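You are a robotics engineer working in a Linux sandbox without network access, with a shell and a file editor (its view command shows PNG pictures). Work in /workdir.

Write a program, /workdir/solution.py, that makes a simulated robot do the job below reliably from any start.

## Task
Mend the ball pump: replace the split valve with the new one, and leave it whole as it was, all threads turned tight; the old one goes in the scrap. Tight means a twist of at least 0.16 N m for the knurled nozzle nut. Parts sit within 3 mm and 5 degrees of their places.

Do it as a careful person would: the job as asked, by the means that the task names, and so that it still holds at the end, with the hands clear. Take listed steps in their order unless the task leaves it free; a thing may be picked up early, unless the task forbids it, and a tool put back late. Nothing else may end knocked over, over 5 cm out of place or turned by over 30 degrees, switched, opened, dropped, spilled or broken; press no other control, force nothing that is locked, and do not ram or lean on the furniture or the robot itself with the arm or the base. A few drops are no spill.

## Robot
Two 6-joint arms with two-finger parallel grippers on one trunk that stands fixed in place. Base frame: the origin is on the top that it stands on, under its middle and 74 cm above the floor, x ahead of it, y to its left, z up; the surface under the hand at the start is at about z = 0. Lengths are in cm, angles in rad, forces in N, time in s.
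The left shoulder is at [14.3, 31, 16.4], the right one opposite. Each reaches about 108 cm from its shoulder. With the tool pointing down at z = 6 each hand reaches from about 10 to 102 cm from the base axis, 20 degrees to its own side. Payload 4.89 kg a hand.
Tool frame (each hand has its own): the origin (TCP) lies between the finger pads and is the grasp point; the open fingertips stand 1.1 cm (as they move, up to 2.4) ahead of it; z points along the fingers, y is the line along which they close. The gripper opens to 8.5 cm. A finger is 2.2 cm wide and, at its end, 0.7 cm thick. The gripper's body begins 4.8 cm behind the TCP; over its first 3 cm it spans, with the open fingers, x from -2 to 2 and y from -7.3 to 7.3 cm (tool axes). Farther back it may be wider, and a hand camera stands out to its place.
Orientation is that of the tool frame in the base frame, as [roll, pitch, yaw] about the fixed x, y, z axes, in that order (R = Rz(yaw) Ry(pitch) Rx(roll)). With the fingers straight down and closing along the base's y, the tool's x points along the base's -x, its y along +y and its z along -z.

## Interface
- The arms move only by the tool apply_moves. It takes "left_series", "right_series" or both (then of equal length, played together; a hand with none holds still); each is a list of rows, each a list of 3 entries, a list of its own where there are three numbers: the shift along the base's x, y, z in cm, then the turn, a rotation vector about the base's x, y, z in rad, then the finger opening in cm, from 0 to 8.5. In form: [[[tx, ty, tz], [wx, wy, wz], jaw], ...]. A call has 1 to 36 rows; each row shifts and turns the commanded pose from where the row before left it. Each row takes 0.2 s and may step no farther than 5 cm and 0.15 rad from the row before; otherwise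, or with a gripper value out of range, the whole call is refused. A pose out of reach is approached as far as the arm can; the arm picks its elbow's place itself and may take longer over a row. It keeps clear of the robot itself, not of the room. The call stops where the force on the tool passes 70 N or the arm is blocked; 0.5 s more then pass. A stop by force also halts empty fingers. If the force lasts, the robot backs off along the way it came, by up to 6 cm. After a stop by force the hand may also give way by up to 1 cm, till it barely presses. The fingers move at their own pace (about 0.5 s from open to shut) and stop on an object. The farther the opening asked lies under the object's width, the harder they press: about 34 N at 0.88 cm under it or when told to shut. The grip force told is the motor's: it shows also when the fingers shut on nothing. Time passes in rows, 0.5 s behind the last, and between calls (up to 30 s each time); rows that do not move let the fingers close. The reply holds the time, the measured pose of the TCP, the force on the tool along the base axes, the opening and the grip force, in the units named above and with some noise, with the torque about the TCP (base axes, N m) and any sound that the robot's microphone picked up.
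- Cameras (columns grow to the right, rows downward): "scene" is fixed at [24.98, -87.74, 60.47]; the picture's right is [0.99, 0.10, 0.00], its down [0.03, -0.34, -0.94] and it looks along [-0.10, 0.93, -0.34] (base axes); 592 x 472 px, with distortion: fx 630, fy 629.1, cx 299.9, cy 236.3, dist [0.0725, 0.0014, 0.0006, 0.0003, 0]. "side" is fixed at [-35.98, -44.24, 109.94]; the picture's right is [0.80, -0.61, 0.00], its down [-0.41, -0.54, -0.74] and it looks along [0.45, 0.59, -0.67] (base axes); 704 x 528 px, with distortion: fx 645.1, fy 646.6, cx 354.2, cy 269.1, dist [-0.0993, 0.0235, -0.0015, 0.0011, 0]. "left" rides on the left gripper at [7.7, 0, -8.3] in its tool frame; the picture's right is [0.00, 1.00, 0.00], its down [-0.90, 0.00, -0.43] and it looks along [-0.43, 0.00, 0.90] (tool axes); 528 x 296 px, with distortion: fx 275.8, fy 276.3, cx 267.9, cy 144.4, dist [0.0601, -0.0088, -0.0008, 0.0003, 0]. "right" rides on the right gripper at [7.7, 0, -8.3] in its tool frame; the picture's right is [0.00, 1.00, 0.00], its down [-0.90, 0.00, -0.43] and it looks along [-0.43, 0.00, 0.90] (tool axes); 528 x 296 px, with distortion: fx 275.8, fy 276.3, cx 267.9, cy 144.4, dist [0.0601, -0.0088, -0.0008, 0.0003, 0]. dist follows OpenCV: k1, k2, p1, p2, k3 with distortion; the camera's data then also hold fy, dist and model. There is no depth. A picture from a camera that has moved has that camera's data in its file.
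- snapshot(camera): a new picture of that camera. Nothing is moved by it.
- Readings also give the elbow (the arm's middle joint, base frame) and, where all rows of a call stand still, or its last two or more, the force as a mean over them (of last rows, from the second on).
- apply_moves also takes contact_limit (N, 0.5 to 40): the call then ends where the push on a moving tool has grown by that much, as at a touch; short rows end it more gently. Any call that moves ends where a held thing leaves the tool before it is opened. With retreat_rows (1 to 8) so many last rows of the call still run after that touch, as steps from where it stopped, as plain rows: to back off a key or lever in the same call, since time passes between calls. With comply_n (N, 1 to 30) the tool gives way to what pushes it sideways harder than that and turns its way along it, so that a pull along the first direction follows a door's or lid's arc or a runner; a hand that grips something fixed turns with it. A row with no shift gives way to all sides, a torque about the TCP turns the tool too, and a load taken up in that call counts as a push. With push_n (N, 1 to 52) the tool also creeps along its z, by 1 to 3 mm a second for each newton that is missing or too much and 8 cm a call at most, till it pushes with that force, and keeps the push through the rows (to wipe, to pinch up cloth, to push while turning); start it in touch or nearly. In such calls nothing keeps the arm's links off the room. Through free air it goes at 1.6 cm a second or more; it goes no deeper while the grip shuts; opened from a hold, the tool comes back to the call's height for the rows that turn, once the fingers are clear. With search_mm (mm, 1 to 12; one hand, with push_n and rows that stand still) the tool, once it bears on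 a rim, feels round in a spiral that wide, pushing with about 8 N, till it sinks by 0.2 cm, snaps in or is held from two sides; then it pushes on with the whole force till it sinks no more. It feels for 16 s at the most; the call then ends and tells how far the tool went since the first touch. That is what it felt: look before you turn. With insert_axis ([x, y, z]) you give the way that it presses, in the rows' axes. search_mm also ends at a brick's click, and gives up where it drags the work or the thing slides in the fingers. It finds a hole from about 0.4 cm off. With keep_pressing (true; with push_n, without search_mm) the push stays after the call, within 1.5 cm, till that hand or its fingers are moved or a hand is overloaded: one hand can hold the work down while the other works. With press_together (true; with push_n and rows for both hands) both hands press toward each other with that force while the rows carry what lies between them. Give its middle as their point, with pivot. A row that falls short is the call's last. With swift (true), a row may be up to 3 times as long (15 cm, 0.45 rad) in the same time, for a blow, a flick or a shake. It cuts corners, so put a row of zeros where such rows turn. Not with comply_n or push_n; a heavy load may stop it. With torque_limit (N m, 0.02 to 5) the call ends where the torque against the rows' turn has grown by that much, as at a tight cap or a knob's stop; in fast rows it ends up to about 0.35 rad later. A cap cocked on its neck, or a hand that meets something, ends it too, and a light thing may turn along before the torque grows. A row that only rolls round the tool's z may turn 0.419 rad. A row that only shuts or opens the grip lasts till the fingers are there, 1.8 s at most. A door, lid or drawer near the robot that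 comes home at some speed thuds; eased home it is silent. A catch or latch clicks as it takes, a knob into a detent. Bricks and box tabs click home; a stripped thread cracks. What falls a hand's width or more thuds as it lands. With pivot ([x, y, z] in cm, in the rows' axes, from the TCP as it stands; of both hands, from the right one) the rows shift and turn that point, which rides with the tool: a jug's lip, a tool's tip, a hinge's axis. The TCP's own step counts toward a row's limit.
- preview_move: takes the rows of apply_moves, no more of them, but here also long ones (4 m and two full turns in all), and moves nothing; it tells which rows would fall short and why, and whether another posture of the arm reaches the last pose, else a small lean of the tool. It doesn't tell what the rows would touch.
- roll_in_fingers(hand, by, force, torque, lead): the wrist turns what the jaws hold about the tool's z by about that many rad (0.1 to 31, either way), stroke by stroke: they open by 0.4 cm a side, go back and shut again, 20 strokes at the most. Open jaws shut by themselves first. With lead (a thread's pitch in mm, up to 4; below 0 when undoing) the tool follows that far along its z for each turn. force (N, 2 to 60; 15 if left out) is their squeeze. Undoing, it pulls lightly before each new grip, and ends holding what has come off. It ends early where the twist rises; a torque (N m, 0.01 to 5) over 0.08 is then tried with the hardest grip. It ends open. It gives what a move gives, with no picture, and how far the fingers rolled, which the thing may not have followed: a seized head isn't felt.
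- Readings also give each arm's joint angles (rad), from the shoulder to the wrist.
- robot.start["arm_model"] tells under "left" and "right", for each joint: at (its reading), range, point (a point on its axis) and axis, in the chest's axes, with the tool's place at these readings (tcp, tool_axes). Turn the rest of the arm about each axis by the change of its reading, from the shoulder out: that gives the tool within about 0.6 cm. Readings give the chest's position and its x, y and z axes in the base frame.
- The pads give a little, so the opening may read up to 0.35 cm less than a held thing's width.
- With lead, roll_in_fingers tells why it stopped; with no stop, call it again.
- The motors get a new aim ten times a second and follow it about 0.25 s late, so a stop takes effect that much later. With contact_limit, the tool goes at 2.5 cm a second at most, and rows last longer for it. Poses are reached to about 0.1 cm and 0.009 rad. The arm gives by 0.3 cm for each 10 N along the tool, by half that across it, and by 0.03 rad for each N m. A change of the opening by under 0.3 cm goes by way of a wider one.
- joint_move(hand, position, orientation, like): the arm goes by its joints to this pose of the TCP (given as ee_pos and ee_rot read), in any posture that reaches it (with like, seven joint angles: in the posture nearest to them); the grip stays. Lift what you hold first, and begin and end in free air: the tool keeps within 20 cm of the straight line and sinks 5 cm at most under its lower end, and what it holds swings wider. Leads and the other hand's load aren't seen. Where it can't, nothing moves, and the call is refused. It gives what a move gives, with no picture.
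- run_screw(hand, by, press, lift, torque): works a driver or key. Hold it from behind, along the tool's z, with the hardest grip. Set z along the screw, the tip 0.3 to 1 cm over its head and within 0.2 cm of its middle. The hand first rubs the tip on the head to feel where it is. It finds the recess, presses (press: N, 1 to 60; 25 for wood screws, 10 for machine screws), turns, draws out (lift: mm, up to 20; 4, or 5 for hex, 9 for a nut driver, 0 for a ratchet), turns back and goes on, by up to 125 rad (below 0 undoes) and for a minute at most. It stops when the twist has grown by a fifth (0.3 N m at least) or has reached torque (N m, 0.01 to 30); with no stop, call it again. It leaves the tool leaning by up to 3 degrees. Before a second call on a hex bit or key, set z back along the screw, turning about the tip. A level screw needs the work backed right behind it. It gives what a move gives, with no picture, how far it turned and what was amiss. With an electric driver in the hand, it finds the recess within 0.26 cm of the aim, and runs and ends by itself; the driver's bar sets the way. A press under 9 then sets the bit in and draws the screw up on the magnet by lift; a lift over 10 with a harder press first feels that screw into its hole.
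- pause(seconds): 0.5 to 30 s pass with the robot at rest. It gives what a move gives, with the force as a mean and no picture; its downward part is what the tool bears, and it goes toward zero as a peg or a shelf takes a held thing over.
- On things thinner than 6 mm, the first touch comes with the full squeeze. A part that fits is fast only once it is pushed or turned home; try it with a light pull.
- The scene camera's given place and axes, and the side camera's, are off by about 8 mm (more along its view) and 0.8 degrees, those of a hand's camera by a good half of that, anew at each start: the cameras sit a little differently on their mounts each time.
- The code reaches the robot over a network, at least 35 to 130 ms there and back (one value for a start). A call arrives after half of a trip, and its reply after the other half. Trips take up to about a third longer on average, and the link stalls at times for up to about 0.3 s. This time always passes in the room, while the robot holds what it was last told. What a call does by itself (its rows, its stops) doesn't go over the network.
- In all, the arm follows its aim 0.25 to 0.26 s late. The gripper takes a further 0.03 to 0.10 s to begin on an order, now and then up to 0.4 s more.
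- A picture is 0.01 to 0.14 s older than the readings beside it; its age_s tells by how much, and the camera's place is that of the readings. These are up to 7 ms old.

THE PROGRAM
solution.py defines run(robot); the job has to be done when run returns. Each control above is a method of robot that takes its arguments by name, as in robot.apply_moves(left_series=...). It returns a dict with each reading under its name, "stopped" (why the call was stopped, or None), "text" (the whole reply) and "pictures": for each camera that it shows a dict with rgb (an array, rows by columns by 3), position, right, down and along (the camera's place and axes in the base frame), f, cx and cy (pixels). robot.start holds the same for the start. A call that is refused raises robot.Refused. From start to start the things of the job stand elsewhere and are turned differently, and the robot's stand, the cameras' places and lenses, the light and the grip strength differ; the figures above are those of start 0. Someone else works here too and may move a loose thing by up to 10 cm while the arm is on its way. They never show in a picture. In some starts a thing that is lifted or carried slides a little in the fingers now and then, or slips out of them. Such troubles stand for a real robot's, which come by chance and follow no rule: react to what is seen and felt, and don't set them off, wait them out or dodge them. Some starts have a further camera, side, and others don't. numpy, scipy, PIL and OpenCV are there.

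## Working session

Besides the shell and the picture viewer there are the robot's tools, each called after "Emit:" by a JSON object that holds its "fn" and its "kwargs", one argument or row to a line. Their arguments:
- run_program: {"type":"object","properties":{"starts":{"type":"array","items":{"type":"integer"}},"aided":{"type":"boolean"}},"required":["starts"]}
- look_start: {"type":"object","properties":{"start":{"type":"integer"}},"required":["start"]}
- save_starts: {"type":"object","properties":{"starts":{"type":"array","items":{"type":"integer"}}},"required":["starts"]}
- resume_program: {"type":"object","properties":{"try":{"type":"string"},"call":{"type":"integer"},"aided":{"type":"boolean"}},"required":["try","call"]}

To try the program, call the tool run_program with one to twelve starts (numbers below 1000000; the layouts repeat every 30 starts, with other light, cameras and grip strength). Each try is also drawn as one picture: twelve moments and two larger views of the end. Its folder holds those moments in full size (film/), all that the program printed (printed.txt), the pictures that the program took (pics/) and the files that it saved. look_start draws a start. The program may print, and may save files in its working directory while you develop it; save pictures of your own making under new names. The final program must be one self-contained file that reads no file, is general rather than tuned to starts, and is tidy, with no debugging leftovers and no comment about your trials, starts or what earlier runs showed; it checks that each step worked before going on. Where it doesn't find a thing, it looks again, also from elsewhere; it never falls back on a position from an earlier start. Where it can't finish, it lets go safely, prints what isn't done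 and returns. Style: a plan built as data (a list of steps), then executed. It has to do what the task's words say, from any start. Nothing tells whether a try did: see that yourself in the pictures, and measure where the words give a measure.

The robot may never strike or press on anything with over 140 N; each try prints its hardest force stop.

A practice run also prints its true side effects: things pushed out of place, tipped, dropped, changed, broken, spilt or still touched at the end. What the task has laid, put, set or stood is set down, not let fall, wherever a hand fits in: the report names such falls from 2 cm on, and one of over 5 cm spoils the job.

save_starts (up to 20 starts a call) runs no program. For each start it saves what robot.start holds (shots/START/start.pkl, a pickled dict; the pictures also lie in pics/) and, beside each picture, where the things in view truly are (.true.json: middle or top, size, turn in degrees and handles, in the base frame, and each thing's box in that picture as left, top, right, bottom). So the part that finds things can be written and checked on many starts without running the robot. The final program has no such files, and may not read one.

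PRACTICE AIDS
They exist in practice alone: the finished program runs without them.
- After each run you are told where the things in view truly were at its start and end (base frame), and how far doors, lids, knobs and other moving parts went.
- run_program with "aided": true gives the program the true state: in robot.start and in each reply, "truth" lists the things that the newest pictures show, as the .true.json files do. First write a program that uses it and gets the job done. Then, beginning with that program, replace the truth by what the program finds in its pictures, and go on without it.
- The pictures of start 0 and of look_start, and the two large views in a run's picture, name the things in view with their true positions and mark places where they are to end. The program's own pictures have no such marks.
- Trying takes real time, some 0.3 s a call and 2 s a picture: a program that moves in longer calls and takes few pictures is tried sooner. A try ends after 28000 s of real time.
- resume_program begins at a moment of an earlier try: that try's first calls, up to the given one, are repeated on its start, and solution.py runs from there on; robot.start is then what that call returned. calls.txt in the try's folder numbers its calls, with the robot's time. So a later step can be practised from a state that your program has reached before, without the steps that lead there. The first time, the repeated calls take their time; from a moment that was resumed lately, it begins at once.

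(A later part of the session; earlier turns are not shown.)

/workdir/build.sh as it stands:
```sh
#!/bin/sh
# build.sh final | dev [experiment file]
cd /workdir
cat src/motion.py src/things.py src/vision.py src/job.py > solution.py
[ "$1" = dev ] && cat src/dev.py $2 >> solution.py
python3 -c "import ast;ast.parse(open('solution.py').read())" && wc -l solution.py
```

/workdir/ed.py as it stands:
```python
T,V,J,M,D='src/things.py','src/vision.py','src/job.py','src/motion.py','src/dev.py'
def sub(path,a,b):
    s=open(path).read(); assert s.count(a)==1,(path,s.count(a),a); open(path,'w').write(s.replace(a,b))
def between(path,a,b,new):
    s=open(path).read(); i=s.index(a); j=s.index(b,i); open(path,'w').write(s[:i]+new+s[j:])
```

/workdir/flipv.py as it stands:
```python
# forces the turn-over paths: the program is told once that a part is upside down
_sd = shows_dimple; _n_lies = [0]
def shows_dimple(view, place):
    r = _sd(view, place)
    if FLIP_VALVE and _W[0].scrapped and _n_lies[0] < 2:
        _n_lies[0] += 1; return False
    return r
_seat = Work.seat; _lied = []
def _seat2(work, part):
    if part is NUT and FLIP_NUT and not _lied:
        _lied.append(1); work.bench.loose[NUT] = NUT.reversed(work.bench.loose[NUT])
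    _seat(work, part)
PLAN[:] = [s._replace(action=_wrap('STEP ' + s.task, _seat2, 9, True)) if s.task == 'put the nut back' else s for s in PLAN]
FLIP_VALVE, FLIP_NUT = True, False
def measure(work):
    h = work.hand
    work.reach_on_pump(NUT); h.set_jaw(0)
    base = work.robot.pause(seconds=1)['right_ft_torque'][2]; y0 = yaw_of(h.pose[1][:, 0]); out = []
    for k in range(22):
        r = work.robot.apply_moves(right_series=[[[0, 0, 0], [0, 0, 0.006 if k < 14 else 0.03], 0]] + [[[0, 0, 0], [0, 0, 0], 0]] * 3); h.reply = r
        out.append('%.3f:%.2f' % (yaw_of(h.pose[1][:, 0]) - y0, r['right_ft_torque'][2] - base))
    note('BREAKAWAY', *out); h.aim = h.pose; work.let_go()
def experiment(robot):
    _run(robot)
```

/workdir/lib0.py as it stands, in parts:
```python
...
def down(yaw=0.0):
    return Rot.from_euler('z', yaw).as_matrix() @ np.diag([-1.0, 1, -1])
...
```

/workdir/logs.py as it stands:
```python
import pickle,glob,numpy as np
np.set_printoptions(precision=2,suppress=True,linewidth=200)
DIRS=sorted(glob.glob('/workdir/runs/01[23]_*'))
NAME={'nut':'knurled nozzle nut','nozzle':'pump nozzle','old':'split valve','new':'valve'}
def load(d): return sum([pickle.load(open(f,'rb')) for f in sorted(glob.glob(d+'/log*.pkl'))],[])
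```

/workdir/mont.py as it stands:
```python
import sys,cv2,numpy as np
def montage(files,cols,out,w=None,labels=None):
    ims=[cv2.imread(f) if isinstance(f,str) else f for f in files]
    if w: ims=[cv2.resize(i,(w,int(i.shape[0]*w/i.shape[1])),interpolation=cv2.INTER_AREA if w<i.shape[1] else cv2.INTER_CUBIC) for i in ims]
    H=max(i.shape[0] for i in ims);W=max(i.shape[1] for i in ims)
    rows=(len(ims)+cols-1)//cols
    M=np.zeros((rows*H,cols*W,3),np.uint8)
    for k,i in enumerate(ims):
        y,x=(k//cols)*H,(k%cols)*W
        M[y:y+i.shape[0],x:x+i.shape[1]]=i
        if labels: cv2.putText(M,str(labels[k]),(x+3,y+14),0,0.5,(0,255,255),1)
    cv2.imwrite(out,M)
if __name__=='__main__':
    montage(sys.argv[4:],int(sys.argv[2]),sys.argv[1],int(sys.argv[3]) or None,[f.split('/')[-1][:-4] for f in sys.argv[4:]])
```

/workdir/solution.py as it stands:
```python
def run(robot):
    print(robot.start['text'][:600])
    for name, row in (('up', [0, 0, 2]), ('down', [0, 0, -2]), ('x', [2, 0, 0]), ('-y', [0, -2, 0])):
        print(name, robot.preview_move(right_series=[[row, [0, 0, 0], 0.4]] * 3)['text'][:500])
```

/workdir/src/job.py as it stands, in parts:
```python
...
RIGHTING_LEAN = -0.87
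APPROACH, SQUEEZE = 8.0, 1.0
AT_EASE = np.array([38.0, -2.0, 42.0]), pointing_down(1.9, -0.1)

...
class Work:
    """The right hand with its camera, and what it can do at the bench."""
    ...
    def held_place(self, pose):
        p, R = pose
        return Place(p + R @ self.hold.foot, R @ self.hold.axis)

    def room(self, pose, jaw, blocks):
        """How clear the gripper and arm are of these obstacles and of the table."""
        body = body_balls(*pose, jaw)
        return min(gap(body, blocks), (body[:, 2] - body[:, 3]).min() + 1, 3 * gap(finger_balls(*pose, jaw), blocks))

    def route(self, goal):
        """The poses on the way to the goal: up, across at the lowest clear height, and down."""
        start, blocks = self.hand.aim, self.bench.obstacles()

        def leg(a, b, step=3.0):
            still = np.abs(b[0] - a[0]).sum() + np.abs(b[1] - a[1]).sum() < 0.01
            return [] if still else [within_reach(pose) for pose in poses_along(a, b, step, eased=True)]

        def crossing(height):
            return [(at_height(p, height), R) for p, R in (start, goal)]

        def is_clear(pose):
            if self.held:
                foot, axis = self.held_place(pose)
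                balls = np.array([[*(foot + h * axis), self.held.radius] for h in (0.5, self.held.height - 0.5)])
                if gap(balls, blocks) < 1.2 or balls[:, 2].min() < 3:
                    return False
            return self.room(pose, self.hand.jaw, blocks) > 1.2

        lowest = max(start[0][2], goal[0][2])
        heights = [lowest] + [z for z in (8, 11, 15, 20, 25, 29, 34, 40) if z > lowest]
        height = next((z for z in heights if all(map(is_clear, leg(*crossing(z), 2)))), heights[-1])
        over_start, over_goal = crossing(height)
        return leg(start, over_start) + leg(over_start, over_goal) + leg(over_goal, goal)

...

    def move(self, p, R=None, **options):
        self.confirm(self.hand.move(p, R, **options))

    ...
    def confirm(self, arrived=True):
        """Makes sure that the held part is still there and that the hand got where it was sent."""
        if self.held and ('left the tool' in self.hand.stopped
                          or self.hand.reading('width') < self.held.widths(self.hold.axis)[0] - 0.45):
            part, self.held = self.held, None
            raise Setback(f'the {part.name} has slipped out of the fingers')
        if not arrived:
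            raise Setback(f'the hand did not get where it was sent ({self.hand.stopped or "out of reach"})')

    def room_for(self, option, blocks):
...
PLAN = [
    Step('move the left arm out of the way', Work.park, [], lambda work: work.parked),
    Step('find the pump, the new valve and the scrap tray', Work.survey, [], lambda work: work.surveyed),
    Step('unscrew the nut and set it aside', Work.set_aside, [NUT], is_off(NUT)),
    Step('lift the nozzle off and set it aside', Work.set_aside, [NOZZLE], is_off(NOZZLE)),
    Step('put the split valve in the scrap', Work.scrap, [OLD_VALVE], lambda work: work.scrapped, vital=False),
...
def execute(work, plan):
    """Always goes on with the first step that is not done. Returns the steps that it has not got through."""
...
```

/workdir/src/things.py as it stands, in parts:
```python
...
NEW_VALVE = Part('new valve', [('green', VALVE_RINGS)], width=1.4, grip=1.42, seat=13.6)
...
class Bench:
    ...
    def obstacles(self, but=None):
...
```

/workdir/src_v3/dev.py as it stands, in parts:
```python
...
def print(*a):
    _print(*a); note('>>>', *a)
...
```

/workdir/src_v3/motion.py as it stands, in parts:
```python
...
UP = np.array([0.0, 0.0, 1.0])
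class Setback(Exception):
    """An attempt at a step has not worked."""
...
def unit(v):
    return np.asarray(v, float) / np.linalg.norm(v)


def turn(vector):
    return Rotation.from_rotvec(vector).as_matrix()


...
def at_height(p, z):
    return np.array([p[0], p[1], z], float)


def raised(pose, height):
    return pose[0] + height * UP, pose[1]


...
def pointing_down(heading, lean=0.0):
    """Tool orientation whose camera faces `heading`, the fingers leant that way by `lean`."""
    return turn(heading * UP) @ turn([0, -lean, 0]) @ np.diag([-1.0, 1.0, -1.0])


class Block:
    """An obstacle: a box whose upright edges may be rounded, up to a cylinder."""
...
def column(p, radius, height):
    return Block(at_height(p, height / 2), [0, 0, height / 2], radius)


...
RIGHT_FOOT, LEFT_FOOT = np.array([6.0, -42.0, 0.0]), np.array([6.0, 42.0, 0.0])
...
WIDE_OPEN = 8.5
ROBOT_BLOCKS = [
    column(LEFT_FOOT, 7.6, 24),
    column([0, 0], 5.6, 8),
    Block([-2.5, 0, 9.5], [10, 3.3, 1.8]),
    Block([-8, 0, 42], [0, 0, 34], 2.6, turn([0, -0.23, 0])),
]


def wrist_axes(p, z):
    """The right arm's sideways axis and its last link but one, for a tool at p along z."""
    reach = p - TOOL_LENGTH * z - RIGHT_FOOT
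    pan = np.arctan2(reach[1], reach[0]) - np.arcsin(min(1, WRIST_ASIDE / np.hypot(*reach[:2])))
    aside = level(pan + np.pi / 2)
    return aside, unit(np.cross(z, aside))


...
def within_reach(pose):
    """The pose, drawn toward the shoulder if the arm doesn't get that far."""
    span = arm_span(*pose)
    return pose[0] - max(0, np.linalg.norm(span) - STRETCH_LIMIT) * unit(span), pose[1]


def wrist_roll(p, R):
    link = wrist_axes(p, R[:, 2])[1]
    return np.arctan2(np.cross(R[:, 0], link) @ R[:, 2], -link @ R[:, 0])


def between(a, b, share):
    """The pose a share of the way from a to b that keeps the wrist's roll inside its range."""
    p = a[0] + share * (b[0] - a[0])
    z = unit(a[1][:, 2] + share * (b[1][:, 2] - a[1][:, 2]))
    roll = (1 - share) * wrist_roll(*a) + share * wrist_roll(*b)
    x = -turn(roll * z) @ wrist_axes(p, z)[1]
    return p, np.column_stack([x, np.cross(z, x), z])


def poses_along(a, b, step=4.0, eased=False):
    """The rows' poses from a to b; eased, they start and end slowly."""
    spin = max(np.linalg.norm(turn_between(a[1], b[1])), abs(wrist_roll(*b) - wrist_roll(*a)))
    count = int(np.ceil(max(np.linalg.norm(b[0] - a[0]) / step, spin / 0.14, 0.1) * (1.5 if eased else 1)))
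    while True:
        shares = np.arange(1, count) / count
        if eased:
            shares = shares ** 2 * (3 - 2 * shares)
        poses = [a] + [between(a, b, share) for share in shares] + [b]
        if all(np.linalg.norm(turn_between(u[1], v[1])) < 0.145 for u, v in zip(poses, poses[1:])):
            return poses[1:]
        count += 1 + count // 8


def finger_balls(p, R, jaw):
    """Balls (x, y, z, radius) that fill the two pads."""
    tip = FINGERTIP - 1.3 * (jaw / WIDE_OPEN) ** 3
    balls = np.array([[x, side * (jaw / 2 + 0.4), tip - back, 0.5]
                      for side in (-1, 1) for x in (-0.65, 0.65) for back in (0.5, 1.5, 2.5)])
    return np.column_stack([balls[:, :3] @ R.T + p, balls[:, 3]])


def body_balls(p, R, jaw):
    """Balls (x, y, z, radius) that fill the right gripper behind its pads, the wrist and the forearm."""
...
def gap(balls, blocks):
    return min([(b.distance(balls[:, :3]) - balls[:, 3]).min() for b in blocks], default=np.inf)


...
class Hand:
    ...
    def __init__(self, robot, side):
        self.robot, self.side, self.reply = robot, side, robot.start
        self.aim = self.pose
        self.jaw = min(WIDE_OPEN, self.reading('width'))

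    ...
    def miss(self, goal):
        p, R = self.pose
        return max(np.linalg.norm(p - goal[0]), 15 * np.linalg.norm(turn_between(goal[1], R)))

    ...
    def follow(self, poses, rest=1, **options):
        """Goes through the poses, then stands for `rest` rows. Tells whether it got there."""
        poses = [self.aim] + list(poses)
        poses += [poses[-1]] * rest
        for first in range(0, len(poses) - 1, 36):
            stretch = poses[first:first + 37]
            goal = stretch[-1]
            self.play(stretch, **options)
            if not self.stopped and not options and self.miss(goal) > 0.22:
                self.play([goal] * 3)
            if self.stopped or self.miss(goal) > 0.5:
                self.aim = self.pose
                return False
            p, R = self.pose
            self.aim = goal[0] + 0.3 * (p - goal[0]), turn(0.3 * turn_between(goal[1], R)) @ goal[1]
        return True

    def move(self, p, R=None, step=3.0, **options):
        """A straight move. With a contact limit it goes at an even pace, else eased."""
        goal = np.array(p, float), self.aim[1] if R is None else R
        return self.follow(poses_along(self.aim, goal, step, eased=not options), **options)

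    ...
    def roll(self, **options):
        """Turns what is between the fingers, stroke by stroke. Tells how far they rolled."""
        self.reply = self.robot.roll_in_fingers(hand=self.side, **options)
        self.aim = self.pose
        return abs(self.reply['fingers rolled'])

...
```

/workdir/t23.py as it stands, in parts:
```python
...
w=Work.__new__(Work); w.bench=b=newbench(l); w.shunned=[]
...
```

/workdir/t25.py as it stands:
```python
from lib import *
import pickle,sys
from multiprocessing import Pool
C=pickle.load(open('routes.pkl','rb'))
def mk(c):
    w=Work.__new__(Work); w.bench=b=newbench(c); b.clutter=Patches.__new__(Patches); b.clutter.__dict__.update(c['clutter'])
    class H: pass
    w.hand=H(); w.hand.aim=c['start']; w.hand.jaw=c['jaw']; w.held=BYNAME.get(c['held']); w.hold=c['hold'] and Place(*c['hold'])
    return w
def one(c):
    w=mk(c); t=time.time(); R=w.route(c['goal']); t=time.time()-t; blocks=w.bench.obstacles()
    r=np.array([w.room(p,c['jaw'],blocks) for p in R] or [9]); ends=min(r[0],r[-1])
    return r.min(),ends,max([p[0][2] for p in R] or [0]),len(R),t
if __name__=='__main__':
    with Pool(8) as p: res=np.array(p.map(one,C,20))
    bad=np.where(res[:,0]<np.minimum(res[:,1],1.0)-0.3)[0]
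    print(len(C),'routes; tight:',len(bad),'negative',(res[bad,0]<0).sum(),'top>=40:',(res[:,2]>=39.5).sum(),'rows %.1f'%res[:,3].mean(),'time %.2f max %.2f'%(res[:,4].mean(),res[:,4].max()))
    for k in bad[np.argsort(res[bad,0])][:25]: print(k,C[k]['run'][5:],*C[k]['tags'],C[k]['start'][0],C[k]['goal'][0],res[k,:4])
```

View /workdir/v/a.png

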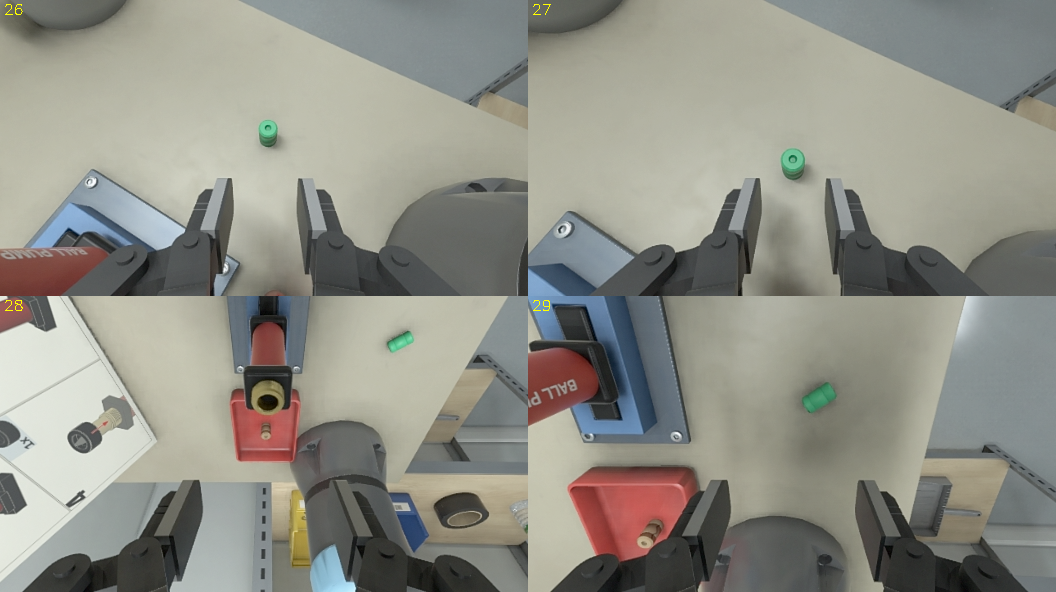

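```bash
cd /workdir && python3 - <<'E'
from ed import *
between(M,"ROBOT_BLOCKS = [","\n\ndef wrist_axes",'''ROBOT_BLOCKS = [
    column(LEFT_FOOT, 7.6, 24),
    column([0, 0], 5.6, 8),                                                         # the mast's foot,
    Block([-2.5, 0, 9.5], [10, 3.3, 1.8]),                                          # its bracket
    Block([-8, 0, 42], [0, 0, 34], 2.6, turn([0, -0.23, 0])),                       # and the mast
    Block([-11, 32.5, 66], [0, 0, 24], 6.5, turn(-2.6 * UP) @ turn([0, 1.05, 0])),  # the left forearm, parked
]
''')
between(M,"def between(a, b, share):","\n\ndef poses_along",'''def with_roll(p, z, roll):
    """The tool pose at p along z, the wrist at this roll."""
    x = -turn(roll * z) @ wrist_axes(p, z)[1]
    return p, np.column_stack([x, np.cross(z, x), z])


def between(a, b, share):
    """The pose a share of the way from a to b that keeps the wrist's roll inside its range."""
    z = unit(a[1][:, 2] + share * (b[1][:, 2] - a[1][:, 2]))
    return with_roll(a[0] + share * (b[0] - a[0]), z, (1 - share) * wrist_roll(*a) + share * wrist_roll(*b))
''')
between(J,"    def route(self, goal):","    def move(self, p, R=None",'''    def room_to_carry(self, poses, blocks):
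        """The least clearance of the hand and what it holds in these poses; the count ends when there is none."""
        least = np.inf
        for pose in poses:
            least = min(least, self.room(pose, self.hand.jaw, blocks))
            if self.held:
                foot, axis = self.held_place(pose)
                balls = np.array([[*(foot + h * axis), self.held.radius] for h in (0.5, self.held.height - 0.5)])
                least = min(least, gap(balls, blocks), balls[:, 2].min() - 1.8)
            if least < 0:
                return 0
        return least

    def route(self, goal):
        """The poses on the way to the goal: up, across at the lowest clear height, and down.

        Where a leaning tool would have to go much higher, it crosses pointing straight down."""
        start, blocks, crossings = self.hand.aim, self.bench.obstacles(), []
        lowest = max(start[0][2], goal[0][2])
        heights = [lowest] + [z for z in (8, 11, 15, 20, 25, 29, 34, 40) if z > lowest]
        for height, straight in sorted(product(heights, (False, True)), key=lambda way: way[0] + 12 * way[1]):
            stops = [(at_height(p, height), R) for p, R in (start, goal)]
            if straight:
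                stops[1:1] = [with_roll(p, -UP, wrist_roll(p, R)) for p, R in stops]
            crossings.append((self.room_to_carry(poses_through(stops, 2), blocks), height, stops))
            if crossings[-1][0] > 1.2:
                break
        return poses_through([start, *max(crossings, key=lambda crossing: crossing[:2])[2], goal], 3)

    def go(self, goal):
        """Goes to the goal. Stopped short of it, the hand comes back the way it went."""
        hand = self.hand
        poses = [hand.aim] + self.route(goal)
        arrived = hand.follow(poses[1:])
        try:
            self.confirm(arrived)
        except Setback:
            if 'left the tool' not in hand.stopped and not arrived:
                hand.follow(poses[np.argmin([hand.miss(pose) for pose in poses])::-1])
            raise

    def rise(self, height):
        """Lifts the hand, but no higher than it takes to be clear of the pump."""
        self.move(*within_reach(raised(self.hand.aim, np.clip(CLEAR_HEIGHT - self.hand.aim[0][2], 0, height))), step=1.5)

''')
sub(M,'''def finger_balls(''','''def poses_through(stops, step):
    """The rows' poses from the first stop through the others, as far as the arm reaches."""
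    legs = [(a, b) for a, b in zip(stops, stops[1:]) if np.abs(b[0] - a[0]).sum() + np.abs(b[1] - a[1]).sum() > 0.01]
    return [within_reach(pose) for a, b in legs for pose in poses_along(a, b, step, eased=True)]


def finger_balls(''')
sub(J,"APPROACH, SQUEEZE = 8.0, 1.0\n","APPROACH, SQUEEZE, CLEAR_HEIGHT = 8.0, 1.0, 27.0\n")
E
cat > t27.py <<'E'
from lib import *
p=np.array([3.11,24.6,39.93]); R=Rotation.from_euler('xyz',[-3.1,-0.78,-0.302]).as_matrix()
for dz in (0,-2,-6,-10): print(dz, gap(body_balls(p+dz*UP,R,0.4),ROBOT_BLOCKS[-1:]))
exec(open('t23.py').read().split("lean,swing=")[0])
goal=(np.array([26.98,8.01,8.21]),pointing_down(np.pi/2,0.78)); blocks=b.obstacles()
for k,p in enumerate(w.route(goal)):
    if k%4==0: print(k,p[0],p[1][:,2],'%.2f'%wrist_roll(*p),'%.1f'%w.room(p,0.4,blocks))
E
python3 t27.py; python3 t25.py
```

```text
0 -1.7967050228176813
-2 -0.0654942088574515
-6 3.399647465013871
-10 6.866606630874767
[ 2.49 24.9   8.87] -1.0902814364108324
0 [ 2.49 24.9   9.7 ] [ 0.69 -0.18 -0.7 ] -1.09 2.4
4 [ 2.49 24.9  19.18] [ 0.69 -0.18 -0.7 ] -1.09 3.5
8 [ 2.49 24.9  20.  ] [ 0.57 -0.15 -0.81] -1.09 4.2
12 [ 2.49 24.9  20.  ] [ 0.16 -0.04 -0.99] -1.09 4.8
16 [ 2.81 24.69 20.  ] [ 0.  0. -1.] -1.09 5.1
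20 [ 8.84 20.52 20.  ] [ 0.  0. -1.] -1.00 8.1
24 [18.36 13.96 20.  ] [ 0.  0. -1.] -0.87 7.4
28 [25.79  8.83 20.  ] [ 0.  0. -1.] -0.76 12.6
32 [26.98  8.01 20.  ] [ 0.    0.09 -1.  ] -0.75 13.5
36 [26.98  8.01 20.  ] [ 0.    0.55 -0.83] -0.75 12.9
40 [26.98  8.01 19.13] [ 0.    0.7  -0.71] -0.75 12.0
44 [26.98  8.01  9.08] [ 0.    0.7  -0.71] -0.75 6.5
2563 routes; tight: 0 negative 0 top>=40: 4 rows 16.6 time 0.09 max 0.90
```

```bash
cd /workdir && python3 - <<'E'
from ed import *
between(J,"    def go(self, goal):","    def move(self, p, R=None",'''    def go(self, goal):
        self.confirm(self.hand.follow(self.route(goal)))

    def rise(self, height):
        """Lifts the hand, but no higher than it takes to be clear of the pump."""
        height = np.clip(CLEAR_HEIGHT - self.hand.aim[0][2], 0, height)
        self.move(*within_reach(raised(self.hand.aim, height)), step=1.5)

''')
sub(J,'''            raise Setback(f'the hand did not get where it was sent ({self.hand.stopped or "out of reach"})')
''','''            reason = self.hand.stopped or 'it fell short'
            self.hand.retrace()
            raise Setback(f'the hand did not get where it was sent ({reason})')
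''')
sub(M,'''        self.aim = self.pose
        self.jaw = min(''','''        self.aim, self.trail = self.pose, []
        self.jaw = min(''')
sub(M,'''        poses = [self.aim] + list(poses)
        poses += [poses[-1]] * rest
''','''        self.trail = [self.aim] + list(poses)
        poses = self.trail + [self.trail[-1]] * rest
''')
sub(M,'''    def move(self, p, R=None, step=3.0, **options):''','''    def retrace(self):
        """Goes back the way it came, from where the last move has ended."""
        self.follow(self.trail[np.argmin([self.miss(pose) for pose in self.trail])::-1])

    def move(self, p, R=None, step=3.0, **options):''')
open('stall.py','w').write(open('flipv.py').read()+'''
# the first route with the leaning valve is the old one: over the top, into the other arm
_route = Work.route; _stalled = []
def _route2(self, goal):
    if self.held is NEW_VALVE and not _stalled and __import__('sys')._getframe(1).f_code.co_name == 'go':
        _stalled.append(1); start = self.hand.aim
        return poses_through([start] + [(at_height(p, 40), R) for p, R in (start, goal)] + [goal], 3)
    return _route(self, goal)
Work.route = _route2
''')
E
./build.sh dev stall.py
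```

```text
1807 solution.py
```

Emit:
{"fn": "run_program", "kwargs": {
  "starts": [27,57],
  "aided": true
}}

```text
start 27: the program ran to its end; ended at 753 s after 321 calls; force stops 0; side effects: none; picture: runs/035_start27/film.png
truly, at the start (base frame, cm): valve middle [9.2, 23.1, 1.2], turned -116.0 degrees; pump nozzle middle [17.0, 20.0, 17.3], turned -90.0 degrees; knurled nozzle nut middle [17.0, 20.0, 14.8], turned -90.0 degrees; leaflet middle [44.8, 13.8, 13.3], turned -91.0 degrees; insulating tape middle [53.0, -12.0, 1.0], turned -90.0 degrees; scrap tray middle [25.3, 35.1, 1.4], turned -115.0 degrees
truly, at the end (base frame, cm): valve middle [17.0, 20.0, 14.8], turned -170.0 degrees; pump nozzle middle [17.0, 20.0, 17.3], turned -90.0 degrees; knurled nozzle nut middle [17.0, 20.0, 14.8], turned -149.0 degrees; split valve middle [25.4, 35.2, 1.6], turned -104.0 degrees; scrap top [25.3, 35.1, 0.4], turned -115.0 degrees; leaflet middle [44.8, 13.8, 13.3], turned -91.0 degrees; insulating tape middle [53.0, -12.0, 1.0], turned -90.0 degrees
Setback: the hand did not get where it was sent (it fell short).
The pump is mended and the split valve is in the scrap.

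start 57: the program ran to its end; ended at 560 s after 220 calls; force stops 0; side effects: none; picture: runs/035_start57/film.png
truly, at the start (base frame, cm): valve middle [9.2, 23.1, 1.2], turned -116.0 degrees; pump nozzle middle [17.0, 20.0, 17.3], turned -90.0 degrees; knurled nozzle nut middle [17.0, 20.0, 14.8], turned -90.0 degrees; scrap top [25.3, 35.1, 0.4], turned -115.0 degrees; leaflet middle [44.8, 13.8, 13.3], turned -91.0 degrees; pump body middle [17.0, 20.0, 7.9], turned -90.0 degrees; insulating tape middle [53.0, -12.0, 1.0], turned -90.0 degrees; scrap tray middle [25.3, 35.1, 1.4], turned -115.0 degrees
truly, at the end (base frame, cm): valve middle [17.0, 20.0, 14.8], turned -120.0 degrees; pump nozzle middle [17.0, 20.0, 17.3], turned -84.0 degrees; knurled nozzle nut middle [17.0, 20.0, 14.8], turned -151.0 degrees; split valve middle [25.4, 35.1, 1.6], turned -104.0 degrees; scrap top [25.3, 35.0, 0.4], turned -115.0 degrees; leaflet middle [44.8, 13.8, 13.3], turned -91.0 degrees; insulating tape middle [53.0, -12.0, 1.0], turned -90.0 degrees
The pump is mended and the split valve is in the scrap.
```

```bash
cd /workdir && ls runs/021_start7; cat runs/021_start7/printed.txt | head -20; head -3 runs/021_start7/calls.txt; awk '/def experiment/{f=1} f' runs/021_start7/solution.py | head -40; grep -n roll_in runs/020_start7/calls.txt | head; grep -n -B14 -m1 "too hard" runs/020_start7/out.txt | cut -c1-200
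```

```text
calls.txt
film
film.png
out.txt
pics
printed.txt
solution.py
start [16.92 20.06 16.94] [ 0.1 -0.4 -0.3] 5.02  [('knurled nozz', [17.0, 20.0, 15.3], 0), ('pump nozzle', [17.0, 20.0, 17.3], 0)]
closed [16.93 20.05 16.96] [ 0.6 -0.4  0.8] 3.33  [('knurled nozz', [16.9, 20.0, 15.3], 0), ('pump nozzle', [16.8, 20.0, 17.3], 0)]
lifted [16.97 20.1  17.63] [ 0.5 -0.7 -1.5] 3.33  [('knurled nozz', [17.0, 20.1, 15.9], 0), ('pump nozzle', [16.9, 20.1, 17.9], 0)]
back [16.92 20.04 16.97] [1.1 1.1 0.3] 5.05  [('knurled nozz', [17.0, 20.0, 15.3], 0), ('pump nozzle', [16.9, 20.0, 17.3], 0)]
2.496
in [16.9  20.03 16.93] [ 0.4  0.4 -0.8] 5.05  [('knurled nozz', [17.0, 20.0, 15.2], 0), ('pump nozzle', [17.0, 20.0, 17.3], 0)]
6.999
out [17.1  20.05 17.02] [0.3 0.5 0.5] 5.05  [('knurled nozz', [17.0, 20.1, 15.3], 0), ('pump nozzle', [17.0, 20.0, 17.3], 0)]
lifted [16.89 20.04 17.73] [ 0.2  0.3 -0.5] 3.26  [('knurled nozz', [16.9, 20.0, 16.1], 1), ('pump nozzle', [16.9, 20.0, 17.3], 0)]
1 1.6 s apply_moves
2 6.6 s apply_moves
3 14.4 s apply_moves
def experiment(robot):
    h = Hand(robot, 'right'); p, R = h.aim
    def tell(tag):
        r = robot.snapshot(camera='right'); t = {q['name']: q for q in r['truth']}
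        print(tag, h.pose[0], h.reading('force'), h.reading('width'), h.stopped[:80], [(n[:12], t[n]['centre'], t[n]['tilt']) for n in ('knurled nozzle nut', 'pump nozzle') if n in t])
    tell('start')
    h.set_jaw(2.25); tell('closed')
    h.move(p + 0.8 * UP, step=0.3); tell('lifted')
    h.move(p, step=0.2); h.set_jaw(5); tell('back')
    print(h.roll(by=2.5, lead=1.6, force=30, torque=0.25)); tell('in')
    print(h.roll(by=-7, force=30)); tell('out')
    h.move(p, R); h.set_jaw(2.25); h.move(p + 0.8 * UP, step=0.3); tell('lifted')
39:39 152.8 s roll_in_fingers
40:40 194.4 s roll_in_fingers
60:60 243.0 s roll_in_fingers
61:61 263.4 s roll_in_fingers
62:62 283.5 s roll_in_fingers
63:63 303.5 s roll_in_fingers
64:64 324.2 s roll_in_fingers
65:65 352.9 s roll_in_fingers
76:76 385.0 s roll_in_fingers
77:77 405.1 s roll_in_fingers
48- 206.3 DROP nozzle nut [16.97 19.54 25.  ]
49- 210.0 >>> Setback: the nozzle nut has slipped out of the fingers.
50- 210.0 recover
51- 210.0   let_go
52- 213.4   inspect
53- 213.4     choose cost 0.00 heading 1.57 lean 0.35 jaw 6.0 room 6.7
54- 216.4     PIC 13 look_at<inspect [17.4  18.33 24.76] | new valve [15.6, 7.1, 1.2] t0
55- 216.4     sight_pump  [split valve, nozzle, nozzle nut] -> [[16.96 19.97  0.  ], 0.33, 0.8650616] (0.6s)
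56- 216.4 STEP unscrew the nut and set it aside
57- 216.4   take_off nozzle nut
58- 216.4     choose cost 0.00 heading 1.31 lean -0.00 jaw 5.0 room 0.8
59- 219.5     PIC 14 reach_on_pump<take_off [17.07 20.09 21.27] | new valve [15.6, 7.1, 1.2] t0
60- 219.5     sight_pump  [split valve, nozzle, nozzle nut] -> [[16.94 20.01  0.  ], 0.20, 0.7641841] (0.5s)
61- 223.3     unscrew
62: 243.0       roll -0.297 [16.99 20.06 16.91] 5.04 it turns too hard, or the strokes slip, at about 0.81 N m
```

```bash
cd /workdir && sed -n 50,60p runs/020_start7/calls.txt | tr '\n' ';'; cat > caught.py <<'E'
def experiment(robot):
    work = Work(robot); work.parked = True
    print(execute(work, PLAN[:4] + PLAN[-1:]))
E
./build.sh dev caught.py
```

```text
50 211.4 s apply_moves;51 213.4 s apply_moves;52 213.6 s preview_move;53 216.4 s apply_moves;54 216.5 s snapshot;55 217.3 s preview_move;56 219.5 s apply_moves;57 219.6 s snapshot;58 221.3 s apply_moves;59 223.3 s apply_moves;60 243.0 s roll_in_fingers;1777 solution.py
```

Emit:
{"fn": "resume_program", "kwargs": {
  "try": "runs/020_start7",
  "call": 65,
  "aided": true
}}

```text
start 7: the program ran to its end; ended at 575 s after 70 calls; force stops 0; side effects: none; picture: runs/036_start7/film.png
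truly, at the start (base frame, cm): valve middle [15.6, 7.1, 1.2], turned -164.0 degrees; pump nozzle middle [17.0, 20.0, 17.3], turned -90.0 degrees; knurled nozzle nut middle [17.0, 20.0, 14.8], turned -90.0 degrees; scrap top [22.1, 40.8, 0.4], turned -101.0 degrees; leaflet middle [41.2, 19.4, 13.3], turned -92.0 degrees; insulating tape middle [53.0, -12.0, 1.0], turned -90.0 degrees
truly, at the end (base frame, cm): valve middle [15.6, 7.1, 1.2], turned -164.0 degrees; pump nozzle middle [23.1, 8.1, 2.5], turned -98.0 degrees; knurled nozzle nut middle [19.0, 0.1, 0.9], turned -20.0 degrees; split valve middle [17.0, 20.0, 14.8], turned -92.0 degrees; scrap top [22.1, 40.8, 0.4], turned -101.0 degrees; leaflet middle [41.2, 19.4, 13.3], turned -92.0 degrees; insulating tape middle [53.0, -12.0, 1.0], turned -90.0 degrees
[]
```

```bash
cd /workdir && grep -E " roll |nozzle_lift|STEP|sight_pump.*nut\]" runs/036_start7/out.txt | cut -c1-170
```

```text
 352.9 STEP find the pump, the new valve and the scrap tray
 395.9     sight_pump  [split valve, nozzle, nozzle nut] -> [[16.99 19.9   0.  ], 0.35, 0.859073] (0.6s)
 405.1 STEP unscrew the nut and set it aside
 409.4     sight_pump  [split valve, nozzle, nozzle nut] -> [[16.93 19.9   0.  ], 0.28, 0.73488474] (0.4s)
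 420.9       roll 2.496 [16.93 19.92 16.83] 4.98 
 461.9       roll -12.008 [17.02 20.03 16.97] 4.98 
 512.8       roll -12.008 [17.11 20.07 17.11] 4.98 
 518.0       nozzle_lift  -> -0.30 (0.0s)
 539.8     sight_pump  [split valve, nozzle, nozzle nut] -> [[16.96 19.87  0.  ], -2.45, 0.33725387] (0.7s)
 539.8 STEP lift the nozzle off and set it aside
 568.2     sight_pump  [split valve, nozzle, nozzle nut] -> [[16.96 19.51  0.  ], -2.00, 0.3287329] (0.6s)
 568.2 STEP take the hand away
```

```bash
cd /workdir && ./build.sh final && awk 'length>120{print FILENAME": "FNR}' solution.py; python3 -m pyflakes solution.py 2>&1 | head; diff solution_final_027.py.bak solution.py; grep -nE "open\(|pickle|truth|import " solution.py; md5sum solution.py
```

```text
1707 solution.py
python3.13: No module named pyflakes
121,123c121,124
<     column([0, 0], 5.6, 8),
<     Block([-2.5, 0, 9.5], [10, 3.3, 1.8]),
<     Block([-8, 0, 42], [0, 0, 34], 2.6, turn([0, -0.23, 0])),
---
>     column([0, 0], 5.6, 8),                                                         # the mast's foot,
>     Block([-2.5, 0, 9.5], [10, 3.3, 1.8]),                                          # its bracket
>     Block([-8, 0, 42], [0, 0, 34], 2.6, turn([0, -0.23, 0])),                       # and the mast
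>     Block([-11, 32.5, 66], [0, 0, 24], 6.5, turn(-2.6 * UP) @ turn([0, 1.05, 0])),  # the left forearm, parked
151a153,158
> def with_roll(p, z, roll):
>     """The tool pose at p along z, the wrist at this roll."""
>     x = -turn(roll * z) @ wrist_axes(p, z)[1]
>     return p, np.column_stack([x, np.cross(z, x), z])
> 
> 
154d160
<     p = a[0] + share * (b[0] - a[0])
156,158c162
<     roll = (1 - share) * wrist_roll(*a) + share * wrist_roll(*b)
<     x = -turn(roll * z) @ wrist_axes(p, z)[1]
<     return p, np.column_stack([x, np.cross(z, x), z])
---
>     return with_roll(a[0] + share * (b[0] - a[0]), z, (1 - share) * wrist_roll(*a) + share * wrist_roll(*b))
174a179,184
> def poses_through(stops, step):
>     """The rows' poses from the first stop through the others, as far as the arm reaches."""
>     legs = [(a, b) for a, b in zip(stops, stops[1:]) if np.abs(b[0] - a[0]).sum() + np.abs(b[1] - a[1]).sum() > 0.01]
>     return [within_reach(pose) for a, b in legs for pose in poses_along(a, b, step, eased=True)]
> 
> 
226c236
<         self.aim = self.pose
---
>         self.aim, self.trail = self.pose, []
249,250c259,260
<         poses = [self.aim] + list(poses)
<         poses += [poses[-1]] * rest
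---
>         self.trail = [self.aim] + list(poses)
>         poses = self.trail + [self.trail[-1]] * rest
263a274,277
>     def retrace(self):
>         """Goes back the way it came, from where the last move has ended."""
>         self.follow(self.trail[np.argmin([self.miss(pose) for pose in self.trail])::-1])
> 
399c413,414
< PITCH_MM, THREAD_ANGLE, TIGHT_TWIST = 1.6, 6 * np.pi, 0.25
---
> PITCH_MM, THREAD_ANGLE = 1.6, 6 * np.pi
> TIGHT_TWIST, LOOSENING_TWIST = 0.25, 0.6
960c975
< SQUEEZE = 1.0
---
> APPROACH, SQUEEZE, CLEAR_HEIGHT = 8.0, 1.0, 27.0
1028,1039c1043,1047
<     def route(self, goal):
<         """The poses on the way to the goal: up, across at the lowest clear height, and down."""
<         start, blocks = self.hand.aim, self.bench.obstacles()
< 
<         def leg(a, b, step=3.0):
<             still = np.abs(b[0] - a[0]).sum() + np.abs(b[1] - a[1]).sum() < 0.01
<             return [] if still else [within_reach(pose) for pose in poses_along(a, b, step, eased=True)]
< 
<         def crossing(height):
<             return [(at_height(p, height), R) for p, R in (start, goal)]
< 
<         def is_clear(pose):
---
>     def room_to_carry(self, poses, blocks):
>         """The least clearance of the hand and what it holds in these poses; the count ends when there is none."""
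>         least = np.inf
>         for pose in poses:
>             least = min(least, self.room(pose, self.hand.jaw, blocks))
1043,1045c1051,1054
<                 if gap(balls, blocks) < 1.2 or balls[:, 2].min() < 3:
<                     return False
<             return self.room(pose, self.hand.jaw, blocks) > 1.2
---
>                 least = min(least, gap(balls, blocks), balls[:, 2].min() - 1.8)
>             if least < 0:
>                 return 0
>         return least
1046a1056,1060
>     def route(self, goal):
>         """The poses on the way to the goal: up, across at the lowest clear height, and down.
> 
>         Where a leaning tool would have to go much higher, it crosses pointing straight down."""
>         start, blocks, crossings = self.hand.aim, self.bench.obstacles(), []
1049,1051c1063,1070
<         height = next((z for z in heights if all(map(is_clear, leg(*crossing(z), 2)))), heights[-1])
<         over_start, over_goal = crossing(height)
<         return leg(start, over_start) + leg(over_start, over_goal) + leg(over_goal, goal)
---
>         for height, straight in sorted(product(heights, (False, True)), key=lambda way: way[0] + 12 * way[1]):
>             stops = [(at_height(p, height), R) for p, R in (start, goal)]
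>             if straight:
>                 stops[1:1] = [with_roll(p, -UP, wrist_roll(p, R)) for p, R in stops]
>             crossings.append((self.room_to_carry(poses_through(stops, 2), blocks), height, stops))
>             if crossings[-1][0] > 1.2:
>                 break
>         return poses_through([start, *max(crossings, key=lambda crossing: crossing[:2])[2], goal], 3)
1056a1076,1077
>         """Lifts the hand, but no higher than it takes to be clear of the pump."""
>         height = np.clip(CLEAR_HEIGHT - self.hand.aim[0][2], 0, height)
1075c1096,1098
<             raise Setback(f'the hand did not get where it was sent ({self.hand.stopped or "out of reach"})')
---
>             reason = self.hand.stopped or 'it fell short'
>             self.hand.retrace()
>             raise Setback(f'the hand did not get where it was sent ({reason})')
1292c1315
<             turned += hand.roll(by=-12, force=30)
---
>             turned += hand.roll(by=-12, force=30, torque=LOOSENING_TWIST)
1329c1352
<                     options.append(Option(cost + 1.8 - margin, [backed(pose, 8), pose], jaw))
---
>                     options.append(Option(cost + 1.8 - margin, [backed(pose, APPROACH), pose], jaw))
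1346c1369
<                     self.move(*backed(self.hand.aim, 7.5))
---
>                     self.move(*backed(self.hand.aim, APPROACH - 0.5))
1408,1409c1431,1432
<                     facing = 0.0 if posture(place) == 'lying' else heading
<                     options.append(Option(0.15 * rank, [pose, grasp(part, place, facing, RIGHTING_LEAN)], jaw))
---
>                     righting = grasp(part, place, 0.0 if posture(place) == 'lying' else heading, RIGHTING_LEAN)
>                     options.append(Option(0.15 * rank, [pose, righting, backed(righting, APPROACH + 1.5)], jaw))
1428a1452
>         swing = np.inf
1429a1454
>             laid, before = self.chosen, swing
1432a1458,1460
>             swing = self.resting_lean()[1]
>             if swing == before:  # laying it down like that has brought it no nearer to standing
>                 self.shunned.append(laid)
8:from collections import Counter, namedtuple
9:from dataclasses import dataclass
10:from itertools import chain, combinations, product
12:import cv2
13:import numpy as np
14:from scipy.optimize import least_squares
15:from scipy.spatial.transform import Rotation
c2fec7105ab6ae63e6eadb2a1772c026  solution.py
```

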